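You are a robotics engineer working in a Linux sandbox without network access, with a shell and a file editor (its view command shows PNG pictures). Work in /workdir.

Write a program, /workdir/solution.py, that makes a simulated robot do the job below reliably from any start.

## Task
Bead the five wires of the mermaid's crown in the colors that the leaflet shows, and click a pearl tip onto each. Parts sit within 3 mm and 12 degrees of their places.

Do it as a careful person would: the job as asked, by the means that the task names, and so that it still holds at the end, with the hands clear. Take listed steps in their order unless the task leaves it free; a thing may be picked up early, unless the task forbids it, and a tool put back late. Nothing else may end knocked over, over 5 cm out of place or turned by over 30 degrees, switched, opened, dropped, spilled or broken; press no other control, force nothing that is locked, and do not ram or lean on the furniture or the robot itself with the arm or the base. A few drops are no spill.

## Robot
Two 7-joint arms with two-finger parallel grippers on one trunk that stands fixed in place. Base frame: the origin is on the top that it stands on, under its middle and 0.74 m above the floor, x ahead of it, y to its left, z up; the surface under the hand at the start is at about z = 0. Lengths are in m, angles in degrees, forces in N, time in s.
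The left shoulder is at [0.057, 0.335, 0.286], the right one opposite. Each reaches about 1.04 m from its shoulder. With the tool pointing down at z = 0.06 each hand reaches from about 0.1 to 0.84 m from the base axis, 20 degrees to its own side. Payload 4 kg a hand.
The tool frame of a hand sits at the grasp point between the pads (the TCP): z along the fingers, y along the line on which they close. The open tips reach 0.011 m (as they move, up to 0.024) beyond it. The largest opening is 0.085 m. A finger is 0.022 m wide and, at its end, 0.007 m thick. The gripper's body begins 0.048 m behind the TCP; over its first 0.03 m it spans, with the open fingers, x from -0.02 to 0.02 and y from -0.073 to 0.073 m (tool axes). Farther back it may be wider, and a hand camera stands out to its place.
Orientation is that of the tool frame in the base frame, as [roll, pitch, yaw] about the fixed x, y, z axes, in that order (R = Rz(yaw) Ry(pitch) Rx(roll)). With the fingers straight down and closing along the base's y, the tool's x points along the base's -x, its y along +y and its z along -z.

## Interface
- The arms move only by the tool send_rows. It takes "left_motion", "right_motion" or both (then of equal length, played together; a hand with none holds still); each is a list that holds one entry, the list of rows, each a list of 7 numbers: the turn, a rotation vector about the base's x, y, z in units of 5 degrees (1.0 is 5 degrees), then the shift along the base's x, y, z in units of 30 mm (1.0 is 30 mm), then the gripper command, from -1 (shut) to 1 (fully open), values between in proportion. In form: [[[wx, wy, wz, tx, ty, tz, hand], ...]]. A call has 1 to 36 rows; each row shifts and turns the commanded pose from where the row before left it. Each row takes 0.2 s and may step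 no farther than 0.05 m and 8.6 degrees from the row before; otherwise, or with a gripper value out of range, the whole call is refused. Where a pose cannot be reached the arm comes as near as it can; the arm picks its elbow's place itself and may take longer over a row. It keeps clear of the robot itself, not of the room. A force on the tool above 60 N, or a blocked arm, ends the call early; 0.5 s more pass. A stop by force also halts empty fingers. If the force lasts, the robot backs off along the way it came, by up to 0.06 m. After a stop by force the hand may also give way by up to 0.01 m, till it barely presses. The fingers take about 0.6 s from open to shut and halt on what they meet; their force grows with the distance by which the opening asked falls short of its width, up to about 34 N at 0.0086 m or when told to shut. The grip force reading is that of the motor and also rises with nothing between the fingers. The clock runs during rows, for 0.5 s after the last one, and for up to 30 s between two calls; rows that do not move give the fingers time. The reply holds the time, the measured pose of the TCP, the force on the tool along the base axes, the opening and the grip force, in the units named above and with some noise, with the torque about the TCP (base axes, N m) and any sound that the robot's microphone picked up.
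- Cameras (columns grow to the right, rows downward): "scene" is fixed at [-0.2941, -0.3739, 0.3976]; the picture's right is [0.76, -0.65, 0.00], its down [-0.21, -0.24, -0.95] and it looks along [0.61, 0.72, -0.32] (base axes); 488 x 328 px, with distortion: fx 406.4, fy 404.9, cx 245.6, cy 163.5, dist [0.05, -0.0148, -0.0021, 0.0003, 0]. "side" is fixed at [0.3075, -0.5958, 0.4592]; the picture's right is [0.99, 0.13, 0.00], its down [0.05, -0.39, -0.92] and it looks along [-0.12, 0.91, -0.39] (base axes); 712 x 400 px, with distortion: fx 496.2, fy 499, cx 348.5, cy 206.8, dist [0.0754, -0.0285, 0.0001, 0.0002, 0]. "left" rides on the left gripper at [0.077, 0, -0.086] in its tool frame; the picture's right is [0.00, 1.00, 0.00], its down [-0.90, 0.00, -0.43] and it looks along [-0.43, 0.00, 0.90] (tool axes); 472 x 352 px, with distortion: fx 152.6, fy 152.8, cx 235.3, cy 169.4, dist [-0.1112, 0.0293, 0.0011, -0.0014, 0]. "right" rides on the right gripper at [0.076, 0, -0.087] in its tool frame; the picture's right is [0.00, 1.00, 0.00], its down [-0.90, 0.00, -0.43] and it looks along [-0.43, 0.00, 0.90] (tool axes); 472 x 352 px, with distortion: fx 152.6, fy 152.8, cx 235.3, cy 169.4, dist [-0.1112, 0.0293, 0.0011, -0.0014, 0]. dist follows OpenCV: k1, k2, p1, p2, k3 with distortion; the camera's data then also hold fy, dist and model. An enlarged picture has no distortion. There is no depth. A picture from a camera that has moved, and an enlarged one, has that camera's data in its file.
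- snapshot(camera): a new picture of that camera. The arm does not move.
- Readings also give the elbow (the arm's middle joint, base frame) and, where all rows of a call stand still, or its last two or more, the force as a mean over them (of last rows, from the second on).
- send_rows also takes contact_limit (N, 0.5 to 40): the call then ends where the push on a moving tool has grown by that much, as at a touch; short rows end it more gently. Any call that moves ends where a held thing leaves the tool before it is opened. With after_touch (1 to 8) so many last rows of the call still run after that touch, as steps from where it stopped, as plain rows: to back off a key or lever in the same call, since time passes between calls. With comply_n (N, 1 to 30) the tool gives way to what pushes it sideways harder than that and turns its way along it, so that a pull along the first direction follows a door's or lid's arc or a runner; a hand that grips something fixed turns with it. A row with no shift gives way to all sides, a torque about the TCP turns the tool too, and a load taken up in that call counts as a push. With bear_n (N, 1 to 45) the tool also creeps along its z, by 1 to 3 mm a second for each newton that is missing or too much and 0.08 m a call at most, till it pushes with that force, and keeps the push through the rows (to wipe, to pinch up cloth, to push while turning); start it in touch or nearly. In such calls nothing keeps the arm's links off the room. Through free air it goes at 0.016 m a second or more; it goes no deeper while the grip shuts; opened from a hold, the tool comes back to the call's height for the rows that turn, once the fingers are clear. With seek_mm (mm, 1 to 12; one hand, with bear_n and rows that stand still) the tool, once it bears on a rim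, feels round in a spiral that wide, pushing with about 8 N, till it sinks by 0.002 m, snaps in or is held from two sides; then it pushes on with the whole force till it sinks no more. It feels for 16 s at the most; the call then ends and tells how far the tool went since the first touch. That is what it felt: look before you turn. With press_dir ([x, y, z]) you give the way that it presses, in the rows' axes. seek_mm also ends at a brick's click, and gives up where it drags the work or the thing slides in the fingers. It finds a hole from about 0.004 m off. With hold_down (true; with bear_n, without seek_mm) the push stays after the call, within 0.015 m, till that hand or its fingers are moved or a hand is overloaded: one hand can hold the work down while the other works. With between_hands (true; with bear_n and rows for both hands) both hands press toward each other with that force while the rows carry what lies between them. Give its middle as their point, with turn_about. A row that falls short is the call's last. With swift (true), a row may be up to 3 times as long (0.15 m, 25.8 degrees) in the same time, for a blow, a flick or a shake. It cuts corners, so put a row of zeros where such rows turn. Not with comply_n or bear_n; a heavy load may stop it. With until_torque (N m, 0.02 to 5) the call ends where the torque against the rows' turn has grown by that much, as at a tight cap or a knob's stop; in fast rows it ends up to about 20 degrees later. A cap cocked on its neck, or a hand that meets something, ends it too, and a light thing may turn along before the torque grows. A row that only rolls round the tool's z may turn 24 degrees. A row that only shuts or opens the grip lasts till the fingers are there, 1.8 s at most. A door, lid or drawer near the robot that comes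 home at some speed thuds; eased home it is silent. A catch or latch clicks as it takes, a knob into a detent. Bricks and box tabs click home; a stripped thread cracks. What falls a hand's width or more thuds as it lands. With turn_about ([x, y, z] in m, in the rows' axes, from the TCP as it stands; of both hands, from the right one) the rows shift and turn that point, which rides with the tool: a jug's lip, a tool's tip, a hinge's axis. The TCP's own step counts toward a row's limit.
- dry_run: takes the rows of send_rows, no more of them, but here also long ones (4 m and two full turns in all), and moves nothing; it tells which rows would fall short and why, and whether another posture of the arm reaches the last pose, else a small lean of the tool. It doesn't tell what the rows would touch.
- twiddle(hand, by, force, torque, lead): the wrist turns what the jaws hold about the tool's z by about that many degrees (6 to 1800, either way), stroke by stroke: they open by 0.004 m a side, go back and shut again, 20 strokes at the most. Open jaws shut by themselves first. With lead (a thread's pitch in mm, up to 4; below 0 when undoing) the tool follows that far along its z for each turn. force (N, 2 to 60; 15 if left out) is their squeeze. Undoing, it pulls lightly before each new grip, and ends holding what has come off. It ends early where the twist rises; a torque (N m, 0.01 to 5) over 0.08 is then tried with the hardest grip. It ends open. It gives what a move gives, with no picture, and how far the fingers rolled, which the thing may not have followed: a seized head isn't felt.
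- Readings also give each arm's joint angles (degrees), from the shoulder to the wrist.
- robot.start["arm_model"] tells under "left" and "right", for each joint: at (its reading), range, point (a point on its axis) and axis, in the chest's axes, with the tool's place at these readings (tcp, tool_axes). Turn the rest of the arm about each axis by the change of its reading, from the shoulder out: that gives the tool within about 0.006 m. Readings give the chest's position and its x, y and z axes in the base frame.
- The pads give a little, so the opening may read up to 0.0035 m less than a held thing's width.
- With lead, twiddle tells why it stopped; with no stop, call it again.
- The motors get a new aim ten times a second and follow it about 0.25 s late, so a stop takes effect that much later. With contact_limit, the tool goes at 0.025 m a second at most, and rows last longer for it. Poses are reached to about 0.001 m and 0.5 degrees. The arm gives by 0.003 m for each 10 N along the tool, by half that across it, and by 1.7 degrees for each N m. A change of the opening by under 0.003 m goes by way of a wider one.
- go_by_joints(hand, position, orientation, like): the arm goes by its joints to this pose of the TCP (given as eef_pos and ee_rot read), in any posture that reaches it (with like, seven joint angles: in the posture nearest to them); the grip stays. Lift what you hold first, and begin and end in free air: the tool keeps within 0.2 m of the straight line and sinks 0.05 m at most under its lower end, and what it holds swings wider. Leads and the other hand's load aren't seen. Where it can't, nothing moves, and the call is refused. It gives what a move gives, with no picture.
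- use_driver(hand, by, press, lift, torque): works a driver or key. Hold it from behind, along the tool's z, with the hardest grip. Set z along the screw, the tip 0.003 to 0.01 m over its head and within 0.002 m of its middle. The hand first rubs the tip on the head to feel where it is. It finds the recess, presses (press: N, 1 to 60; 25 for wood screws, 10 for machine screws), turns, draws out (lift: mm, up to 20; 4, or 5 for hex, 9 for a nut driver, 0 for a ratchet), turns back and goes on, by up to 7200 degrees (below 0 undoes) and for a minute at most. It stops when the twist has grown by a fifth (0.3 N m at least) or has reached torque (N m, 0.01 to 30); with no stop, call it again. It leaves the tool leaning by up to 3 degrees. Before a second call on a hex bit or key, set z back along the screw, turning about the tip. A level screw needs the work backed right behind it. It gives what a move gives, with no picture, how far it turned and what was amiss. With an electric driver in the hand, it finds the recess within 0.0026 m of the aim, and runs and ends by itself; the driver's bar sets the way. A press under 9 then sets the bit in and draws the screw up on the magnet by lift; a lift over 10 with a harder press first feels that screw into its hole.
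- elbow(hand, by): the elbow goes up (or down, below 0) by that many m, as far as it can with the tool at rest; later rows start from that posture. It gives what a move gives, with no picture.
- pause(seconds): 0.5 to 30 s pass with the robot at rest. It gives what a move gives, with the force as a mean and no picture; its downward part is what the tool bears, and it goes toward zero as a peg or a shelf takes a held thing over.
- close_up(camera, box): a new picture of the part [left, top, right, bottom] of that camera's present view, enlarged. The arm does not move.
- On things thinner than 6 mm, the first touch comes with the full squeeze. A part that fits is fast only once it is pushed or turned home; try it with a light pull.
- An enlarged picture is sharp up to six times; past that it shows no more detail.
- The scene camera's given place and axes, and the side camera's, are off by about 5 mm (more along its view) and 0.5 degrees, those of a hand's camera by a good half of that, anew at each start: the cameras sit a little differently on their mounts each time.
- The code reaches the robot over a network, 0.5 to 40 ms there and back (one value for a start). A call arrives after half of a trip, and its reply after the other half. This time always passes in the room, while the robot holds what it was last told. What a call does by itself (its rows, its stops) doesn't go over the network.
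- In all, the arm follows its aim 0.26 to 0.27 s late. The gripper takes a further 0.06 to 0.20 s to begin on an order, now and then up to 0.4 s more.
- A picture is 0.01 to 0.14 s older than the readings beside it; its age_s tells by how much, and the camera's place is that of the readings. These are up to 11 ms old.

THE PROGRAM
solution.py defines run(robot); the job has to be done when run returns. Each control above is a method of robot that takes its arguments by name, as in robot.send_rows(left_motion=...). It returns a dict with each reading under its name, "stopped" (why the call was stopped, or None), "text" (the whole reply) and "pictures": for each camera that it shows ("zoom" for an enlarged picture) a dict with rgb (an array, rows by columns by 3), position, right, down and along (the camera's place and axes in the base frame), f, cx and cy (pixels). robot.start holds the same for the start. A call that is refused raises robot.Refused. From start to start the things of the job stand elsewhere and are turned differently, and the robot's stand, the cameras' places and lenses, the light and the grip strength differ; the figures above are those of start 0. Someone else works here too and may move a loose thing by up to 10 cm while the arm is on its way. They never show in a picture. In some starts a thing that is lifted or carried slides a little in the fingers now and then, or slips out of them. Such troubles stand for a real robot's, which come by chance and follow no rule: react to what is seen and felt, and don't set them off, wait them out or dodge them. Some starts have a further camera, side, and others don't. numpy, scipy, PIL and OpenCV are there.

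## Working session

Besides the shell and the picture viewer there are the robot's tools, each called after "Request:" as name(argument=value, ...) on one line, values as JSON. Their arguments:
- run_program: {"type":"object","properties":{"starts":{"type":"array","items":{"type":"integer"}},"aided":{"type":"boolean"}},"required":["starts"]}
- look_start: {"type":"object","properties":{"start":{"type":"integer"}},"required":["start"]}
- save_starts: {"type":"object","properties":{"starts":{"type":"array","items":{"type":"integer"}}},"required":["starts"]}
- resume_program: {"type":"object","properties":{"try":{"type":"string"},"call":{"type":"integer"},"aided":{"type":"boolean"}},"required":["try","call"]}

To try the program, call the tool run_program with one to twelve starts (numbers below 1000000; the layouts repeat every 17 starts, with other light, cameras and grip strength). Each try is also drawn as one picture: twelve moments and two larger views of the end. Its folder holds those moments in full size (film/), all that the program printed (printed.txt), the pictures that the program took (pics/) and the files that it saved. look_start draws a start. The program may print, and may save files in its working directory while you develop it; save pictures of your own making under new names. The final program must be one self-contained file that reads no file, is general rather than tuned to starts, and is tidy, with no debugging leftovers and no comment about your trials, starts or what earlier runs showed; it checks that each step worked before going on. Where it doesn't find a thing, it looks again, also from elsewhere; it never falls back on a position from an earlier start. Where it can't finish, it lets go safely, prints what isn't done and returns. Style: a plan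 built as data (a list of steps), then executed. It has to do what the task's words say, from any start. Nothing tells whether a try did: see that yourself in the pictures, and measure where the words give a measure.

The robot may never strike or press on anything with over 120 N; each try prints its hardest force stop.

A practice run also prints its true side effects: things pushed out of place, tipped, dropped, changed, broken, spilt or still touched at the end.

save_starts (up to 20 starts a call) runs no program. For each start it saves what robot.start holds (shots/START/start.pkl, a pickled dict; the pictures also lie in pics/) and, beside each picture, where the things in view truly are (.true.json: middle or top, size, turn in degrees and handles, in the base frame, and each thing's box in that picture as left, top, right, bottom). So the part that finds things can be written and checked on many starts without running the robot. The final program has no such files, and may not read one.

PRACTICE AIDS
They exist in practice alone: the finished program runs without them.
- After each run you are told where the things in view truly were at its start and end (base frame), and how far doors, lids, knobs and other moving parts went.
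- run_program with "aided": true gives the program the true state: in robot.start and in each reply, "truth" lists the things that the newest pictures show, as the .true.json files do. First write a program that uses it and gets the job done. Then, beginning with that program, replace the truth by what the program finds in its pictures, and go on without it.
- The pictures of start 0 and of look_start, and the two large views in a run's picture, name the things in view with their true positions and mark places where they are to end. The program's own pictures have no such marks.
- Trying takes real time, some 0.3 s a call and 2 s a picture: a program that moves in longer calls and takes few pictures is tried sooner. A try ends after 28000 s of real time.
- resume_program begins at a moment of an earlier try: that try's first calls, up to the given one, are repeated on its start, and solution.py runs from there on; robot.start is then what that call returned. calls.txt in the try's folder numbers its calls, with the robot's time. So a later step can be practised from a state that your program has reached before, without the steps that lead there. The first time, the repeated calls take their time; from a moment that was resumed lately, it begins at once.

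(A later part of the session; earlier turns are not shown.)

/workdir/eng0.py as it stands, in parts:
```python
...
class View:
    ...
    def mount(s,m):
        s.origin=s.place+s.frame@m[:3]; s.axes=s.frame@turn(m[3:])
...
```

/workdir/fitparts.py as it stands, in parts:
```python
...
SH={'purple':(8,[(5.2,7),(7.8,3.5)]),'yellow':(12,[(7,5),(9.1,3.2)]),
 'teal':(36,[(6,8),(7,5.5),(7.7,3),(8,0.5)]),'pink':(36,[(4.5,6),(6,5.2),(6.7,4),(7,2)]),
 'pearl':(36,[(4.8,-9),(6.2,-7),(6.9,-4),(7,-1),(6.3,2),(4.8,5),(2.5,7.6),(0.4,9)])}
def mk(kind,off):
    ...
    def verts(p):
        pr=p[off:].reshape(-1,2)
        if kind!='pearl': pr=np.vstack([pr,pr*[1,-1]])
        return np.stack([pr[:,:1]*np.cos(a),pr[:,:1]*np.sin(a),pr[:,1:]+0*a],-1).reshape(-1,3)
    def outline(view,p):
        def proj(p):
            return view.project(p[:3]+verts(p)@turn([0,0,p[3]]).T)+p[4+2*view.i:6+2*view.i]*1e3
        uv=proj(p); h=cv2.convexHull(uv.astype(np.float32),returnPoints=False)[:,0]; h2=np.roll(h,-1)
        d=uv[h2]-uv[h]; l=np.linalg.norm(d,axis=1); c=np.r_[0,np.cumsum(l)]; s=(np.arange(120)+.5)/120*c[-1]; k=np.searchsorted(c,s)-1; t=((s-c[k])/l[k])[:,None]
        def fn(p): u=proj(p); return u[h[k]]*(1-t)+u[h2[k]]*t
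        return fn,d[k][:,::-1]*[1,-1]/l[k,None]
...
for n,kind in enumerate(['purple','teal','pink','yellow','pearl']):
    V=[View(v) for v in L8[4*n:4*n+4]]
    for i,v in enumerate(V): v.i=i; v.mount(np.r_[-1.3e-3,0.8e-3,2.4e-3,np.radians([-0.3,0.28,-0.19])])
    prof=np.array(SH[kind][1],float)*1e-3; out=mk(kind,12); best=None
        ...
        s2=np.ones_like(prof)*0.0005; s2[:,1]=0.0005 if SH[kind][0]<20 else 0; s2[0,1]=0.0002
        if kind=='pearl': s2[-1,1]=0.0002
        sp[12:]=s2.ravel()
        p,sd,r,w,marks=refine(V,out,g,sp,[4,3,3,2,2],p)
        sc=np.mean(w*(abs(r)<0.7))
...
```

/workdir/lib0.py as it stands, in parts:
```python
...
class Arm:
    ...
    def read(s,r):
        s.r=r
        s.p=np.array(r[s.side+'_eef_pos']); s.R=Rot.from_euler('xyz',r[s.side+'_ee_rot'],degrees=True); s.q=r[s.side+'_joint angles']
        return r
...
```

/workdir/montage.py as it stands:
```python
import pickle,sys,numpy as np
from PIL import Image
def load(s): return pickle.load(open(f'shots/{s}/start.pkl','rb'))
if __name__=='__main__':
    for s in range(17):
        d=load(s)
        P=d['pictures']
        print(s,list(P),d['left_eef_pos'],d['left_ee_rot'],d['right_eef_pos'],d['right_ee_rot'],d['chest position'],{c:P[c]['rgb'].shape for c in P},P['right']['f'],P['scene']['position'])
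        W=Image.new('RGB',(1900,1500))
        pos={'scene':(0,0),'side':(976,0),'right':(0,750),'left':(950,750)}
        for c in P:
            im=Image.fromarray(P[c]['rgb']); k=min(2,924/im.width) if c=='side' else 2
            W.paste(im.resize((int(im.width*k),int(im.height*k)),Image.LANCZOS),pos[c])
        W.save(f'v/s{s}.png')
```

View /workdir/v/a.png

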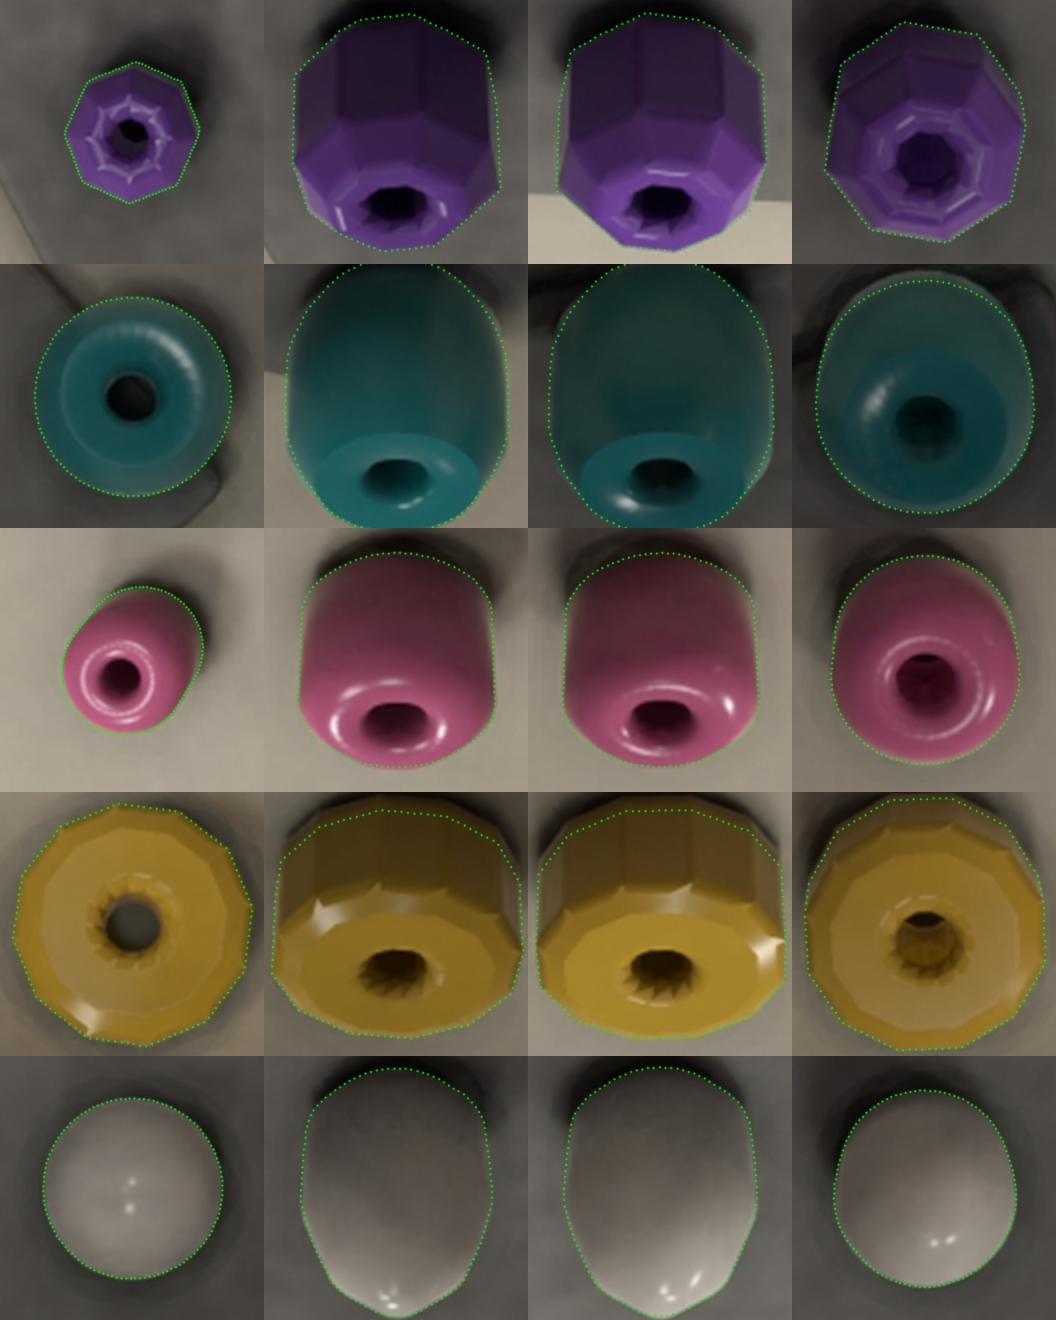

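```bash
cd /workdir && python3 - <<'EOF'
import re
s=open('fitparts.py').read()
s=s.replace("        if kind!='pearl': pr=np.vstack([pr,pr*[1,-1]])\n","")
s=s.replace("def mk(","SH['yellow']=(12,[(6.8,5),(9,3.3),(9,-4),(8,-5)])\nfor k in ('purple','teal','pink'): SH[k]=(SH[k][0],SH[k][1]+[(r,-z) for r,z in SH[k][1][::-1]])\ndef mk(")
s=s.replace("View(v) for","View(v,True) for").replace("-1.3e-3,0.8e-3,2.4e-3,np.radians([-0.3,0.28,-0.19])","-1.32e-3,2.16e-3,0.63e-3,np.radians([-0.03,0.25,-0.02])")
s=s.replace("if kind=='pearl': s2[-1,1]=0.0002","s2[-1,1]=0.0001; s2[0,1]=0.0001").replace("[4,3,3,2,2]","[8,6,4,3,3,2,2]")
open('fitparts.py','w').write(s)
EOF
python3 fitparts.py; python3 -c "
from montage import load
d=load(0)
for s in ('left','right'):
    m=d['arm_model'][s]; print(m['range']); print(m['point']); print(m['axis'])"
```

```text
purple 0.83 [223.288  -4.339  12.525] 5.7284771881531755 shift [ 0.637  1.596  0.844 -0.286  0.904 -0.78  -1.756  0.193] 
   [[4.99, 7.0], [7.48, 4.12], [7.56, -4.05], [5.11, -7.01]]
teal 0.7 [398.056 -53.164  13.493] -1.028916919260822 shift [-1.324  4.025  2.132 -0.022 -1.85   0.288  0.127 -1.065] 
   [[5.81, 8.03], [7.21, 5.5], [7.97, 3.0], [8.02, 0.5], [8.0, -0.5], [7.89, -3.0], [7.37, -5.5], [5.89, -7.99]]
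pink 0.7 [191.928 -70.997   6.397] 11.174477076062388 shift [ 0.395  1.901 -0.075  0.334 -0.069 -0.529 -1.156  0.334] 
   [[4.5, 6.0], [6.12, 5.2], [6.99, 4.0], [6.96, 2.0], [6.78, -2.0], [6.74, -4.0], [5.58, -5.2], [4.5, -6.0]]
yellow 0.85 [184.969 128.963   5.843] -7.716973381532879 shift [ 1.796  2.034  0.271 -0.586  0.167  0.399 -1.03   0.57 ] 
   [[6.8, 5.0], [8.98, 3.74], [8.97, -4.38], [8.0, -5.0]]
pearl 0.83 [354.902  11.16   14.425] -0.64734779996496 shift [ 1.221  3.044  0.531  0.305 -2.597 -0.81  -0.293  1.818] 
   [[5.06, -9.03], [6.6, -7.0], [6.8, -4.0], [6.88, -1.0], [6.18, 2.0], [5.06, 5.0], [2.54, 7.6], [0.4, 9.0]]
[[-175.0, 175.0], [-126.0, 126.0], [-175.0, 175.0], [2.0, 145.0], [-175.0, 175.0], [-117.0, 117.0], [-175.0, 175.0]]
[[0.06, 0.33, -0.1283], [0.0572, 0.3346, 0.0], [0.1261, 0.3837, 0.1928], [0.2024, 0.4225, 0.385], [0.3519, 0.5521, 0.3191], [0.4258, 0.6203, 0.2858], [0.426, 0.6202, 0.1184]]
[[0.0, 0.0, -1.0], [-0.5173, 0.8558, 0.0], [0.343, 0.2073, 0.9162], [-0.6581, 0.749, 0.0769], [0.697, 0.6447, -0.3141], [-0.679, 0.7341, 0.0001], [0.0002, 0.0003, -1.0]]
[[-175.0, 175.0], [-126.0, 126.0], [-175.0, 175.0], [2.0, 145.0], [-175.0, 175.0], [-117.0, 117.0], [-175.0, 175.0]]
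[[0.06, -0.33, -0.1283], [0.0639, -0.3337, 0.0], [0.1195, -0.2832, 0.1967], [0.1658, -0.224, 0.3933], [0.3038, -0.0711, 0.3606], [0.3762, 0.0045, 0.344], [0.3761, 0.0047, 0.1766]]
[[0.0, 0.0, 1.0], [-0.7327, 0.6805, 0.0], [-0.242, -0.2605, -0.9347], [-0.7218, 0.6921, -0.0061], [-0.6843, -0.7122, 0.1566], [-0.7211, 0.6929, 0.0004], [-0.0001, -0.0007, 1.0]]
```

View /workdir/v/a.png

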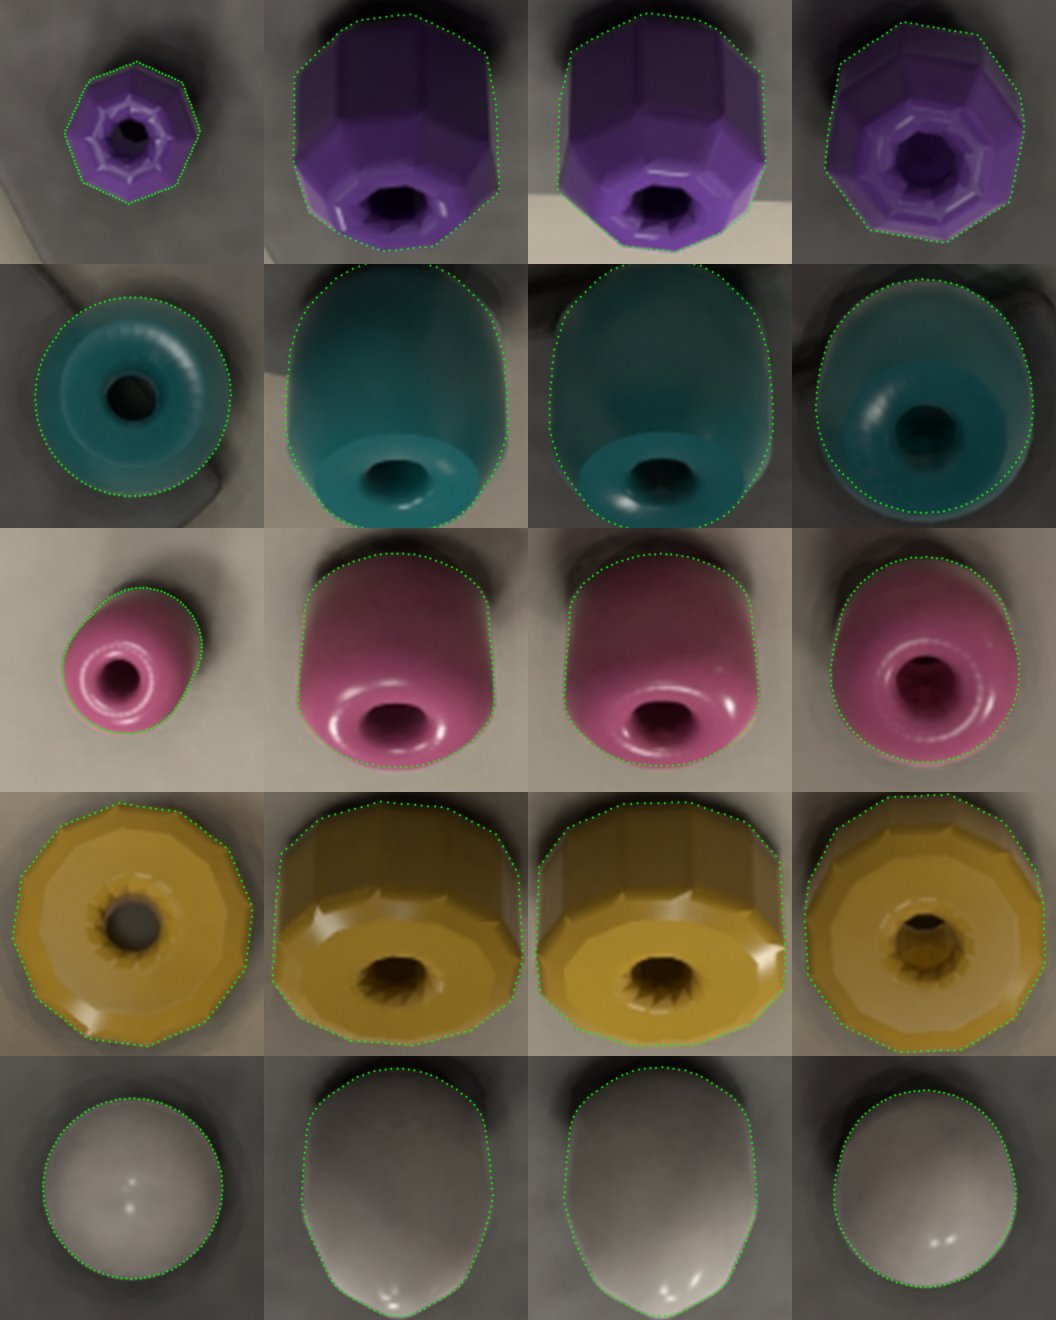

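```bash
cd /workdir
df -h /workdir | tail -1; ls runs/008_start0/pics | head -8; ls runs/008_start0/pics | wc -l; du -sh runs/008_start0; python3 - <<'EOF'
import cv2,numpy as np
from montage import load
d=load(0)
def proj(p,X):
    R=np.c_[p['right'],p['down'],p['along']]; v=(X-p['position'])@R
    return cv2.projectPoints(v,np.zeros(3),np.zeros(3),np.array([[p['f'],0,p['cx']],[0,p['fy'],p['cy']],[0,0,1]]),p['dist'])[0][:,0]
def seg(a,b): return np.linspace(a,b,30)
a=np.linspace(0,2*np.pi,40)
X=np.vstack([seg([-.08,s*.028,.1],[.085,s*.028,.1]) for s in(-1,1)]+[seg([x,-.028,.1],[x,.028,.1]) for x in(-.08,.085)]+[np.c_[.045*np.cos(a),.045*np.sin(a),0*a]]+[seg([.03,0,.1],[-.08,0,.4])]+[np.c_[.06+.05*np.cos(a),.33+.05*np.sin(a),0*a+z] for z in (0,.15)])
ims=[]
for c,box in (('scene',(50,0,330,328)),('side',(60,60,340,388))):
    p=d['pictures'][c]; im=cv2.resize(p['rgb'][...,::-1],None,fx=2.5,fy=2.5,interpolation=cv2.INTER_CUBIC)
    for u in proj(p,X): cv2.circle(im,tuple((u*2.5+.75).astype(int)),1,(0,0,255),-1)
    ims.append(im[int(box[1]*2.5):int(box[3]*2.5),int(box[0]*2.5):int(box[2]*2.5)])
cv2.imwrite('v/a.png',np.hstack(ims))
EOF
```

```text
/dev/vda        252G  1.6G   80G   2% /
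000_left.json
000_left.png
000_right.json
000_right.png
000_scene.json
000_scene.png
000_side.json
000_side.png
88
31M	runs/008_start0
```

View /workdir/v/a.png

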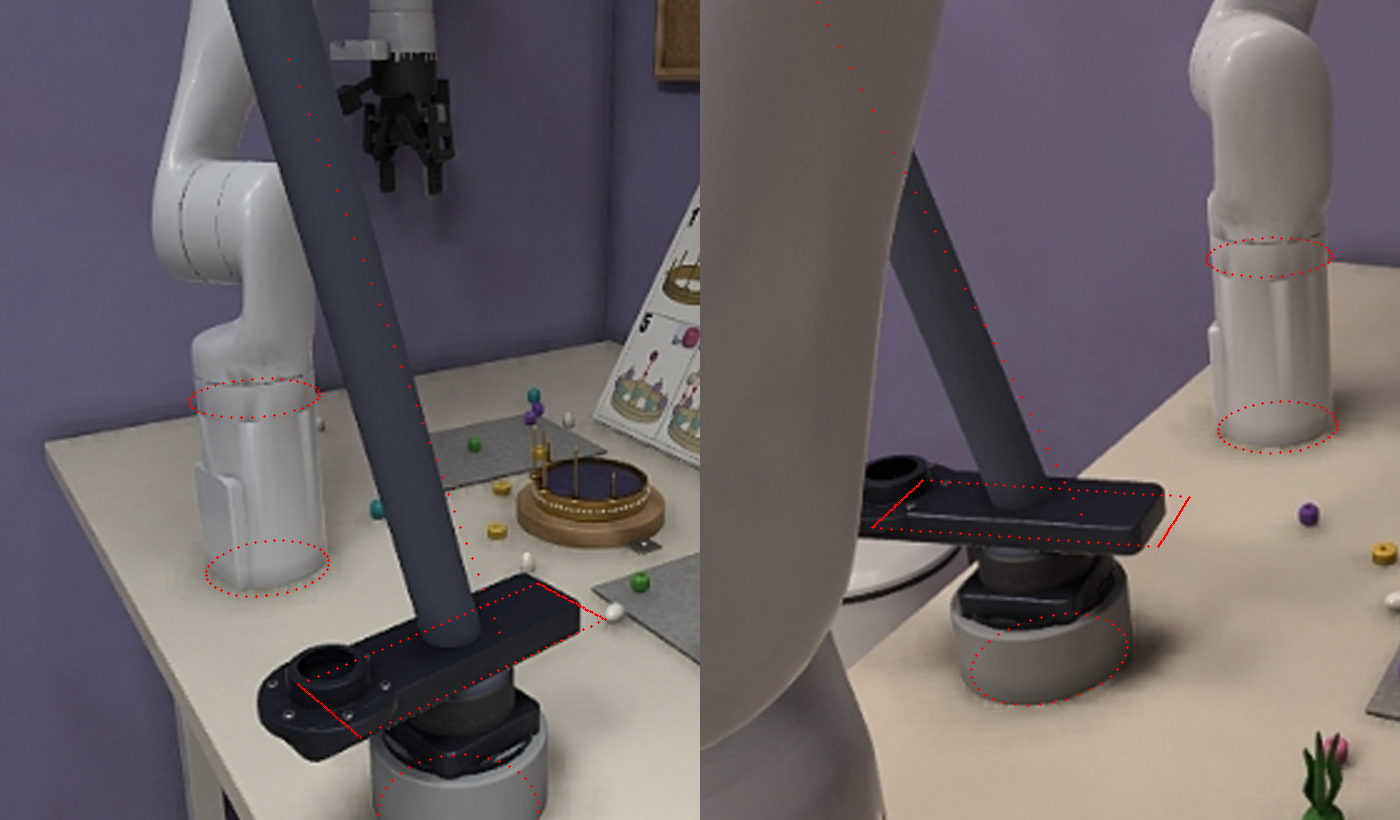

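```bash
mkdir -p /workdir/src && cd /workdir/src && cat > a_head.py <<'EOF'
"""Bead the mermaid's crown as its leaflet shows and click a pearl tip onto each wire.

Everything is measured with the hand cameras, by fitting the outlines of known shapes to
enlarged pictures.  Lengths are in metres and angles in degrees.
"""
from dataclasses import dataclass, field
from itertools import product
from typing import NamedTuple

import cv2
import numpy as np
from scipy.spatial.transform import Rotation

cv2.setNumThreads(1)
MM = 1e-3
UP = np.array([0.0, 0.0, 1.0])


# ---------------------------------------------------------------- geometry

def turn(vector):
    """Rotation matrix of a rotation vector given in degrees."""
    return cv2.Rodrigues(np.radians(np.asarray(vector, float)))[0]


def heading(angle):
    """Level unit vectors that point at the given angles."""
    angle = np.radians(angle)
    return np.stack([np.cos(angle), np.sin(angle), np.zeros_like(angle)], -1)


def bearing(vector):
    return np.degrees(np.arctan2(vector[1], vector[0]))


def wrap(angle):
    return (angle + 180) % 360 - 180


def unit(vector):
    return vector / np.linalg.norm(vector, axis=-1, keepdims=True)


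def apart(a, b):
    """Level distance between two points."""
    return float(np.hypot(a[0] - b[0], a[1] - b[1]))


def lattice(*values):
    """All combinations of the given coordinate values, one to a row."""
    return np.stack(np.meshgrid(*values, indexing="ij"), -1).reshape(-1, len(values))


def span(reach, step):
    return np.arange(-round(reach / step), round(reach / step) + 1) * step


class Frame(NamedTuple):
    """A place and three axes (the columns of a matrix)."""
    origin: np.ndarray
    axes: np.ndarray

    def outer(self, points):
        return self.origin + np.asarray(points) @ self.axes.T

    def inner(self, points):
        return (np.asarray(points) - self.origin) @ self.axes

    def carry(self, other):
        return Frame(self.outer(other.origin), self.axes @ other.axes)

    def relative(self, other):
        return Frame(self.inner(other.origin), self.axes.T @ other.axes)

    def nudged(self, change):
        """Shifted along its own axes, tilted about its x and y, then spun about its z."""
        tilt, spin = turn([change[3], change[4], 0]), turn([0, 0, change[5]])
        return self.carry(Frame(np.asarray(change[:3]), tilt @ spin))


class Pose(NamedTuple):
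    """A pose of the tool.  Its camera stands towards yaw; a pitch points the fingers that way."""
    x: float
    y: float
    z: float
    yaw: float
    pitch: float

    @property
    def tcp(self):
        return np.array(self[:3])

    @property
    def frame(self):
        return Frame(self.tcp, tool_axes(self.yaw, self.pitch))

    def shifted(self, by):
        return Pose(*(self.tcp + by), self.yaw, self.pitch)

    @staticmethod
    def placing(tool_point, point, yaw, pitch):
        """The pose that brings a point of the tool frame to a point of the room."""
        return Pose(*(point - tool_axes(yaw, pitch) @ tool_point), yaw, pitch)


def tool_axes(yaw, pitch):
    return turn([0, 0, yaw]) @ np.diag([1.0, -1.0, -1.0]) @ turn([0, pitch, 0])

EOF
cat > b_vision.py <<'EOF'

# ---------------------------------------------------------------- pictures and outline fitting

def camera_frame(picture):
    axes = np.column_stack([picture[name] for name in ("right", "down", "along")])
    return Frame(np.array(picture["position"], float), Rotation.from_matrix(axes).as_matrix())


class View:
    """A picture with the place of its camera, and its edges."""

    def __init__(self, picture, camera=None):
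        self.rgb = np.asarray(picture["rgb"])
        self.camera = camera or camera_frame(picture)
        self.focal = np.array([picture["f"], picture.get("fy", picture["f"])])
        self.middle = np.array([picture["cx"], picture["cy"]])
        self.bend = picture.get("dist", (0.0, 0.0))[:2]
        colour = self.rgb.astype(np.float32)
        light = cv2.blur(cv2.blur(colour.mean(2), (61, 61)), (61, 61))
        self.even = cv2.GaussianBlur(colour, (0, 0), 0.9) / (light[..., None] + 25)
        down, right = np.gradient(self.even, axis=(0, 1))
        xx, yy, xy = (cv2.GaussianBlur(t.sum(2), (0, 0), 1.5)
                      for t in (right * right, down * down, right * down))
        self.grain = np.dstack([xx - yy, 2 * xy]) / (xx + yy + 0.015 ** 2)[..., None]

    def project(self, points, camera=None):
        seen = (camera or self.camera).inner(points)
        flat = np.clip(seen[..., :2] / np.maximum(seen[..., 2:], 1e-3), -2.5, 2.5)
        if any(self.bend):
            spread = (flat ** 2).sum(-1, keepdims=True)
            flat = flat * np.maximum(1 + self.bend[0] * spread + self.bend[1] * spread ** 2, 0.5)
        return flat * self.focal + self.middle

    def point_at(self, pixel, height):
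        """Where the ray through a pixel of an enlarged picture meets a level plane."""
        ray = self.camera.axes @ np.append((pixel - self.middle) / self.focal, 1)
        return self.camera.origin + ray * (height - self.camera.origin[2]) / ray[2]

    def shows(self, pixels, margin=3):
        size = np.array(self.rgb.shape[1::-1])
        return ((pixels > margin) & (pixels < size - 1 - margin)).all(-1)

    @staticmethod
    def sample(image, pixels):
        return cv2.remap(image, pixels.astype(np.float32), None, cv2.INTER_LINEAR)

    def normals(self, points, tangents):
        along = self.project(points + 0.1 * MM * unit(tangents)) - self.project(points)
        return unit(along[:, ::-1] * [1, -1] + 1e-12)

    def agreement(self, points, tangents, shifts):
        """For each shift of an outline, how well the picture's edges run along it (-1 to 1)."""
        x, y = self.normals(points, tangents).T
        wanted = np.column_stack([x * x - y * y, 2 * x * y])
        blocks = np.array_split(shifts, 1 + len(shifts) * len(points) // 100000)
        return np.concatenate([
            (self.sample(self.grain, self.project(points + block[:, None])) * wanted).sum(2).mean(1)
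            for block in blocks])

    def edges(self, pixels, normals, reach):
        """The edge nearest to each pixel along its normal, and how clear that edge is."""
        steps = np.arange(-reach - 1, reach + 1.01, 0.5)
        line = self.sample(self.even, pixels[:, None] + normals[:, None] * steps[:, None])
        slope, steps = np.linalg.norm(line[:, 2:] - line[:, :-2], axis=2), steps[2:-2]
        before, here, after = slope[:, :-2], slope[:, 1:-1], slope[:, 2:]
        peaks = (here >= after) & (here > before)
        best = np.argmax(peaks * np.sqrt(here) * np.exp(-(steps / reach) ** 2), 1)
        a, b, c = (side[np.arange(len(best)), best] for side in (before, here, after))
        offset = steps[best] + 0.25 * np.clip((a - c) / np.minimum(a - 2 * b + c, -1e-9), -1, 1)
        clear = peaks.any(1) * self.shows(pixels) * b ** 2 / (b ** 2 + 0.02 ** 2)
        return pixels + normals * offset[:, None], clear


class Fit(NamedTuple):
    frame: Frame
    score: float
    mount_change: np.ndarray


def scan(views, outline, frame, shifts):
    """The shift of a shape that suits the views best, and how well it does."""
    total = 0
    for view in views:
        points, tangents = outline(frame.inner(view.camera.origin))
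        total = total + view.agreement(frame.outer(points), tangents @ frame.axes.T, shifts)
    return shifts[np.argmax(total)], total.max() / len(views)


def fit(views, outline, frame, leeway, reaches, shifts=None):
    """Draw a shape's outline onto the edges in the views, starting from a frame.

    The leeway tells how far the shape (six numbers) and the camera's mount (six more, if
    given) may be off.  Shifts, one for each view, tell where to begin the search in it.
    """
    leeway = np.pad(np.asarray(leeway, float), (0, 12 - len(leeway)))
    free = np.eye(12)[leeway > 0] * leeway
    change = np.zeros(len(free))

    def drawn(view, points, change):
        values = change @ free
        return view.project(frame.nudged(values[:6]).outer(points), view.camera.nudged(values[6:]))

    def misses(marks, change):
        return np.concatenate([((drawn(view, points, change) - found) * normals).sum(1)
                               for view, points, normals, found, _ in marks])

    for reach in reaches:
        marks, now = [], frame.nudged((change @ free)[:6])
        for index, view in enumerate(views):
            points, tangents = outline(now.inner(view.camera.origin))
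            normals = view.normals(now.outer(points), tangents @ now.axes.T)
            if shifts is None:
                found, clear = view.edges(drawn(view, points, change), normals, reach)
            else:
                found, clear = view.project(now.outer(points) + shifts[index]), np.ones(len(points))
            marks.append((view, points, normals, found, clear))
        clear = np.concatenate([mark[4] for mark in marks])
        miss = misses(marks, change)
        slopes = np.column_stack([(misses(marks, change + step) - miss) / 1e-3
                                  for step in 1e-3 * np.eye(len(change))])
        step, doubt = np.zeros(len(change)), (0.3 + 0.2 * reach if shifts is None else 1e3)
        for _ in range(6):
            weighted = slopes.T * clear / (1 + ((miss + slopes @ step) / doubt) ** 2) ** 2
            step = -np.linalg.solve(weighted @ slopes + np.eye(len(step)), weighted @ miss + change)
        change, shifts = change + step, None
    score = np.mean(clear * np.exp(-misses(marks, change) ** 2))
    return Fit(frame.nudged((change @ free)[:6]), float(score), (change @ free)[6:])


def ring(radius, height, angles):
    """Points and tangents on a level circle."""
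    return radius * heading(angles) + height * UP, heading(angles + 90)


def line(start, end, count):
    return np.linspace(start, end, count), np.tile(np.subtract(end, start), (count, 1))


def joined(pieces):
    return tuple(np.vstack(column) for column in zip(*pieces))

EOF
cat > c_crown.py <<'EOF'

# ---------------------------------------------------------------- the crown
# Its frame lies in the middle of the band, level with the wires' collars, x to the middle wire.

COLLAR_HEIGHT, COLLAR_RADIUS = 40 * MM, 5.65 * MM
BAND_TOP, BAND_INSIDE, BAND_OUTSIDE = -2.2 * MM, 49.65 * MM, 52.35 * MM
STAND_RADIUS, STAND_HEIGHT = 68 * MM, 22 * MM
WIRE_FEET = 51.05 * MM * heading(38.0 * np.arange(-2, 3))
WIRE_LENGTHS = np.array([22, 48, 56, 48, 22]) * MM
WIRE_RADIUS, WIRE_END = 1.33 * MM, 8 * MM


def crown_outline(eye):
    pieces = []
    for foot, length in zip(WIRE_FEET, WIRE_LENGTHS):
        away = bearing(foot - eye)
        points, tangents = ring(COLLAR_RADIUS, 0, away + np.r_[-100:-25:10, 30:101:10])
        pieces.append((points + foot, tangents))
        if apart(foot, eye) > 0.15 * (eye[2] - length):
            for side in foot + WIRE_RADIUS * heading(away + np.array([-90, 90])):
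                pieces.append(line(side + 6 * MM * UP, side + (length - 4 * MM) * UP,
                                   int(length / (2 * MM)) - 3))
    angles = np.arange(0, 360, 3.0)
    points = BAND_INSIDE * heading(angles)
    bare = np.linalg.norm(points[:, None] - WIRE_FEET, axis=2).min(1) > 9 * MM
    facing = ((eye - points) * heading(angles)).sum(1)
    pieces.append(ring(BAND_INSIDE, BAND_TOP, angles[bare & (facing > 5 * MM)]))
    pieces.append(ring(BAND_OUTSIDE, BAND_TOP, angles[bare & (facing < -5 * MM)]))
    return joined(pieces)


def spot_crown(views):
    """Roughly where a warm-coloured ring lies round a dark velvet middle, or None."""
    cell = 4 * MM
    xs, ys = np.arange(0.0, 0.7, cell), np.arange(-0.7, 0.7, cell)
    plane = lattice(xs, ys, [0.025]).reshape(len(xs), len(ys), 3)
    across, along = np.meshgrid(span(0.07, cell), span(0.07, cell))
    radius = np.hypot(across, along)
    masks = [radius < 0.03] + [(radius > 0.048) & (radius < 0.064) & (a * across > 0) & (b * along > 0)
                               for a, b in product((-1, 1), repeat=2)]
    total = 0
    for view in views:
        red, _, blue = cv2.split(view.sample(view.rgb.astype(np.float32), view.project(plane)))
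        warmth = (red - blue) / (red + blue + 10)
        middle, *quarters = (cv2.filter2D(warmth, -1, mask / mask.sum()) for mask in masks)
        total = total + np.maximum(np.sort(quarters, axis=0)[:2].mean(0) - middle, 0) ** 2
    best = np.unravel_index(np.argmax(total), total.shape)
    return plane[best] if total[best] > 0.2 ** 2 else None


def measure_crown(views, near):
    """Fit the crown and the error of the camera's mount to views from several sides."""
    start = np.array([near[0], near[1], COLLAR_HEIGHT])
    coarse, fine = (lattice(span(reach, step), span(reach, step), [0.0])
                    for reach, step in ((20 * MM, 1.5 * MM), (8 * MM, 0.75 * MM)))
    band = Frame(start, np.eye(3))
    middles = [start + scan([view], lambda eye: ring(51 * MM, BAND_TOP, np.arange(0, 360, 5.0)),
                            band, coarse)[0] for view in views]
    nearby = lattice(span(2 * MM, MM), span(2 * MM, MM), [0.0])
    yaw = max(np.arange(0, 360, 2.0), key=lambda yaw: sum(
        scan([view], crown_outline, Frame(middle, turn([0, 0, yaw])), nearby)[1]
        for view, middle in zip(views[:3], middles)))
    frame = Frame(np.median(middles, axis=0), turn([0, 0, yaw]))
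    shifts = [scan([view], crown_outline, frame, fine)[0] for view in views]
    leeway = [0.01, 0.01, MM, 0, 0, 3] + [3 * MM] * 3 + [0.4] * 3
    return fit(views, crown_outline, frame, leeway, (6, 5, 4, 3, 2, 2), shifts)

EOF
cat > e_arm.py <<'EOF'

# ---------------------------------------------------------------- the arms

UPPER_ARM, FOREARM, WRIST, SHOULDER_HEIGHT = 0.4208, 0.3143, 0.31, 0.286
WRIST_RANGE = (0.258, 0.722)
FULL_OPENING, FINGER_END, PAD_HALF = 0.085, 24 * MM, 11 * MM
BETWEEN_PADS = np.array([0, 0, 17 * MM])


class Trouble(Exception):
    """A step cannot be done."""


class Arm:
    """One arm with its gripper and its camera."""

    def __init__(self, robot, side):
        self.robot, self.side = robot, side
        self.shoulder = np.append(robot.start["arm_model"][side]["point"][0][:2], SHOULDER_HEIGHT)
        self.width = FULL_OPENING
        self.note(robot.start)
        self.wide_view = View(robot.start["pictures"][side])
        self.mount = self.tool.relative(self.wide_view.camera)
        self.crown = None

    def note(self, reply):
        """Take over the readings of a reply."""
        def reading(name):
            return np.array(reply[f"{self.side}_{name}"], float)

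        axes = Rotation.from_euler("xyz", reading("ee_rot"), degrees=True).as_matrix()
        yaw = bearing(axes[:, 1]) + 90
        pitch = np.degrees(np.arctan2(axes[:, 2] @ heading(yaw), -axes[2, 2]))
        self.tool = Frame(reading("eef_pos"), axes)
        self.pose = Pose(*self.tool.origin, yaw, pitch)
        self.opening, self.force, self.elbow = map(reading, ("opening", "wrist_force", "elbow"))
        self.stopped, self.report = reply.get("stopped"), reply.get("text", "")

    def polar(self, pose):
        """The wrist's distance and bearing from the base, and the tool's yaw from that bearing."""
        wrist = pose.frame.outer([0, 0, -WRIST]) - self.shoulder
        return np.hypot(*wrist[:2]), bearing(wrist), wrap(pose.yaw - bearing(wrist))

    def elbow_for(self, pose):
        """Where the raised elbow stands in a pose, or None if that is out of reach."""
        wrist = pose.frame.outer([0, 0, -WRIST]) - self.shoulder
        far = np.linalg.norm(wrist)
        if not WRIST_RANGE[0] < far < WRIST_RANGE[1]:
            return None
        rise = np.arcsin(wrist[2] / far) + np.arccos(
            (UPPER_ARM ** 2 + far ** 2 - FOREARM ** 2) / (2 * UPPER_ARM * far))
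        return self.shoulder + UPPER_ARM * (np.cos(rise) * heading(bearing(wrist)) + np.sin(rise) * UP)

    def arc(self, start, goal):
        """Poses from start to goal that swing the wrist round the base."""
        ends = np.array([(*self.polar(pose), pose.pitch, pose.z) for pose in (start, goal)])
        count = 2 + int(np.max(abs(ends[1] - ends[0]) / [0.02, 2.5, 10, 5, 0.05]))
        poses = []
        for far, swing, twist, pitch, z in np.linspace(*ends, count):
            wrist = self.shoulder + far * heading(swing)
            poses.append(Pose.placing([0, 0, -WRIST], wrist, swing + twist, pitch)._replace(z=z))
        return poses

    def rows(self, poses, width):
        frames = [self.tool] + [pose.frame for pose in poses]
        return [[*map(float, Rotation.from_matrix(b.axes @ a.axes.T).as_rotvec(degrees=True) / 5),
                 *map(float, (b.origin - a.origin) / 0.03), float(2 * width / FULL_OPENING - 1)]
                for a, b in zip(frames, frames[1:])]

    @staticmethod
    def paced(leg, pace):
        """Poses one row apart along a leg, with a gentle start and end."""
        leg = np.array(leg)
        leg[:, 3] = np.unwrap(leg[:, 3], period=360)
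        steps = np.diff(leg, axis=0)
        length = np.cumsum(np.append(0, np.maximum(np.linalg.norm(steps[:, :3], axis=1) / pace,
                                                   np.linalg.norm(steps[:, 3:], axis=1) / 8)))
        if length[-1] < 0.01:
            return []
        shares = np.r_[0.4, np.ones(int(length[-1] + 0.2)), 0.4] if length[-1] > 0.5 else np.ones(1)
        marks = np.cumsum(shares) / shares.sum() * length[-1]
        return [Pose(*values) for values in zip(*(np.interp(marks, length, c) for c in leg.T))]

    def send(self, rows, **options):
        for first in range(0, len(rows), 36):
            motion = {f"{self.side}_motion": [rows[first:first + 36]]}
            self.note(self.robot.send_rows(**motion, **options))
            if self.stopped:
                return False
        return True

    def follow(self, legs, pace, rest=3):
        """Go along the legs and come to rest; False if the arm was stopped."""
        poses = [pose for leg in legs for pose in self.paced(leg, pace)]
        return self.send(self.rows(poses + [legs[-1][-1]] * rest, self.width))

    def move(self, goal, pace=0.02, rest=3):
        return self.follow([[self.pose, goal]], pace, rest)

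    def can_follow(self, poses):
        """Ask the robot whether its joints and its own body allow these poses in turn."""
        picked = [poses[int(i)] for i in np.linspace(0, len(poses) - 2, min(len(poses) - 1, 30))]
        reply = self.robot.dry_run(**{f"{self.side}_motion": [self.rows(picked + poses[-1:], self.width)]})
        return "fall short" not in reply["text"]

    def lower(self, goal, limit, pace=2 * MM):
        """Go straight to the goal unless something is touched; True at a touch."""
        count = int(np.linalg.norm(goal.tcp - self.pose.tcp) / pace) + 1
        poses = [self.pose.shifted(share * (goal.tcp - self.pose.tcp))
                 for share in np.arange(1, count + 1) / count]
        return not self.send(self.rows(poses, self.width), contact_limit=limit)

    def set_width(self, width):
        self.width = width
        self.send([[0.0] * 6 + [float(2 * width / FULL_OPENING - 1)]] * 3)

    def look(self, point, zoom=6.0):
        """An enlarged picture round a point."""
        camera = self.tool.carry(self.mount)
        size = np.array(self.wide_view.rgb.shape[1::-1])
        half = size / zoom / 2
        middle = np.clip(self.wide_view.project(point, camera), half, size - half)
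        box = [int(round(value)) for value in (*(middle - half), *(middle + half))]
        return View(self.robot.close_up(camera=self.side, box=box)["pictures"]["zoom"], camera)

    def look_wide(self):
        picture = self.robot.snapshot(camera=self.side)["pictures"][self.side]
        return View(picture, self.tool.carry(self.mount))

EOF
cat > /workdir/dev.py <<'EOF'


# ---- development harness
import pickle as _pk, time as _tm, traceback as _tb, sys as _sys
_out=None
def log(*a):
    print(*[np.round(x,4) if isinstance(x,(np.ndarray,float,tuple)) else x for x in a],file=_out or _sys.stdout,flush=True)
class _Proxy:
    def __init__(s,robot):
        s._r=robot; s.start=robot.start; s.Refused=robot.Refused; s._f=open('calls.pkl','wb'); _pk.dump(('start',{},dict(robot.start)),s._f); s.n=0; s.t=0
    def __getattr__(s,name):
        def call(**k):
            r=getattr(s._r,name)(**k); _pk.dump((name,k,dict(r)),s._f); s._f.flush(); s.n+=1; s.t=r.get('time_s',s.t)
            return r
        return call
def _wrap(fn):
    def run(robot):
        global _out,ROBOT
        _out=open('out.txt','w'); ROBOT=_Proxy(robot); t=_tm.time()
        try: fn(ROBOT)
        except Exception: _tb.print_exc(file=_out); print('CRASH',_tb.format_exc()[-300:])
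        import resource
        log('END calls',ROBOT.n,'sim',ROBOT.t,'wall',_tm.time()-t,'cpu',_tm.process_time(),'MB',resource.getrusage(0).ru_maxrss//1024)
    return run
EOF
cat > /workdir/e2.py <<'EOF'
def _exp(robot):
    L,R=Arm(robot,'left'),Arm(robot,'right'); saved=[]
    def keep(tag,a,v): saved.append((tag,a.side,v.rgb,tuple(v.camera),v.focal,v.middle,v.bend)); return v
    def go(a,goal):
        arc=a.arc(a.pose,goal)
        if any(a.elbow_for(p) is None for p in arc): log('unreach',a.side,goal); return False
        if not a.can_follow(arc): log('dry',a.side,goal); return False
        ok=a.follow([arc],0.045); e=a.elbow_for(goal); log(a.side,np.array(goal),'err',np.linalg.norm(a.pose.tcp-goal.tcp)*1e3,'elbow off',(a.elbow-e),a.stopped,robot.t); return ok
    park={L:Pose(0.26,0.28,0.58,0,0),R:Pose(0.26,-0.33,0.58,0,0)}
    c=spot_crown([View(p) for p in robot.start['pictures'].values()]); log('crown',c)
    go(R,park[R]); go(L,park[L]); keep('wide',L,L.look_wide())
    for a,sg in ((L,1),(R,-1)):
        for dx in (-0.21,-0.02,0.17):
            t=np.array([c[0]+dx,c[1]+sg*0.19,0])
            if go(a,Pose(max(t[0]-0.02,0.2),t[1],0.35,0,0)):
                for dy in (-0.1,0.1): keep('tile',a,a.look(t+[0,dy,0],4.5))
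        if a is L:
            go(a,Pose(c[0]+0.05,c[1]-0.03,0.38,0,25)); keep('leaflet',a,a.look(c+[0.24,-0.02,0.09],2)); keep('leaflet4',a,a.look(c+[0.27,-0.02,0.13],4)); keep('wide',a,a.look_wide())
        else:
            go(a,Pose(c[0]+0.05,c[1]-0.4,0.38,0,25)); keep('leaflet2',a,a.look(c+[0.2,-0.5,0.09],1.8))
        az=bearing(c-a.shoulder); V=[]
        go(a,Pose(c[0],c[1],0.3,az,0))
        for tw,pitch,d in ((0,0,0.15),(-80,15,0.13),(-80,-10,0.09),(0,-20,0.09),(0,30,0.09),(80,0,0.09),(80,20,0.15)):
            t=np.array([c[0],c[1],0.05]); ray=unit(BETWEEN_PADS-a.mount.origin)
            if go(a,Pose.placing(BETWEEN_PADS+d*ray,t,az+tw,pitch)): V.append(keep('crown',a,a.look(t,(0.13+d)/0.06)))
        t0=_tm.process_time(); F=measure_crown(V,c); log('fit',F.frame.origin*1e3,bearing(F.frame.axes[:,0]),F.score,F.mount_change*([1e3]*3+[1]*3),_tm.process_time()-t0)
        go(a,Pose(c[0],c[1],0.3,az,0)); go(a,park[a])
    _pk.dump(saved,open('views.pkl','wb'))
run=_wrap(_exp)
EOF
cd /workdir && cat src/a_head.py src/b_vision.py src/c_crown.py src/e_arm.py > core.py && python3 - <<'EOF'
from core import *
from montage import load
import pickle,time
for s in range(17):
    d=load(s); print(s,spot_crown([View(p) for p in d['pictures'].values()]),spot_crown([View(d['pictures'][k]) for k in ('left','right')]),end='; ')
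L=pickle.load(open('runs/006_start0/log.pkl','rb')); d=load(0)
class Rb: start=d
A=Arm(Rb,'right'); print(A.mount, A.pose)
V=[View(v,Frame(v['p'],v['R']).carry(A.mount)) for v in L[:8]]
t=time.time(); F=measure_crown(V,[0.335,0.21]); print(F.frame.origin,bearing(F.frame.axes[:,0]),F.score,F.mount_change,time.time()-t)
print({k:v for k,v in L[0].items() if k not in('rgb','R')})
EOF
```

```text
0 [0.328 0.236 0.025] [0.328 0.216 0.025]; 1 [0.324 0.212 0.025] [0.328 0.204 0.025]; 2 [0.324 0.22  0.025] [0.32  0.204 0.025]; 3 [0.36  0.18  0.025] [0.36  0.18  0.025]; 4 [ 0.328 -0.068  0.025] [ 0.328 -0.068  0.025]; 5 [ 0.324 -0.064  0.025] [ 0.32  -0.064  0.025]; 6 [0.324 0.212 0.025] [0.32  0.212 0.025]; 7 [ 0.332 -0.064  0.025] [ 0.328 -0.068  0.025]; 8 [0.328 0.216 0.025] [0.324 0.212 0.025]; 9 [0.328 0.216 0.025] [0.328 0.216 0.025]; 10 [0.332 0.22  0.025] [0.332 0.216 0.025]; 11 [0.328 0.212 0.025] [0.328 0.204 0.025]; 12 [0.328 0.208 0.025] [0.328 0.208 0.025]; 13 [ 0.328 -0.06   0.025] [ 0.324 -0.492  0.025]; 14 [ 0.324 -0.068  0.025] [ 0.328 -0.072  0.025]; 15 [0.324 0.216 0.025] [0.328 0.208 0.025]; 16 [0.328 0.22  0.025] [0.328 0.216 0.025]; Frame(origin=array([ 0.0758, -0.0007, -0.0857]), axes=array([[-1.02134651e-03, -9.01762597e-01, -4.32230466e-01],
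       [ 9.99999145e-01, -1.27381733e-03,  2.94600220e-04],
       [-8.16242119e-04, -4.32229796e-01,  9.01763127e-01]])) Pose(x=np.float64(0.3761), y=np.float64(0.0046), z=np.float64(0.3204), yaw=np.float64(180.0), pitch=np.float64(1.718598116599641e-30))
[0.32619238 0.21539098 0.0404286 ] 171.12239536590616 0.7806036094813228 [-6.52187485e-04  1.25771061e-03  2.18112987e-04 -1.26656935e-01
  2.68069736e-01 -2.20537777e-01] 2.6904842853546143
{'position': array([0.4308, 0.2023, 0.2566]), 'right': array([-0.0022, -1.    , -0.0028]), 'down': array([-9.038e-01,  8.000e-04,  4.281e-01]), 'along': array([-0.4281,  0.0034, -0.9038]), 'f': 635.1, 'cx': 241.4, 'cy': 179.4, 'age_s': 0.021, 'tag': 'crown', 'p': array([0.3542, 0.2035, 0.1706]), 'P': array([0.332, 0.205, 0.05 ]), 'side': 'right', 'opening': 0.085}
```

```bash
cd /workdir && python3 - <<'EOF'
s=open('e2.py').read()
s=s.replace("""    c=spot_crown([View(p) for p in robot.start['pictures'].values()]); log('crown',c)
    go(R,park[R]); go(L,park[L]); keep('wide',L,L.look_wide())
""","""    go(R,park[R]); go(L,park[L]); W=[keep('wide',a,a.look_wide()) for a in (L,R)]
    c=spot_crown(W+[L.wide_view,R.wide_view]); log('crown',c,spot_crown(W))
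""")
open('e2.py','w').write(s)
EOF
cat core.py dev.py e2.py > solution.py
(for i in $(seq 1 40); do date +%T; free -m | sed -n 2p; ps aux --sort=-rss | head -3 | cut -c1-150; sleep 15; done > /tmp/mon.txt 2>&1 &)
```

```text
(no output)
```

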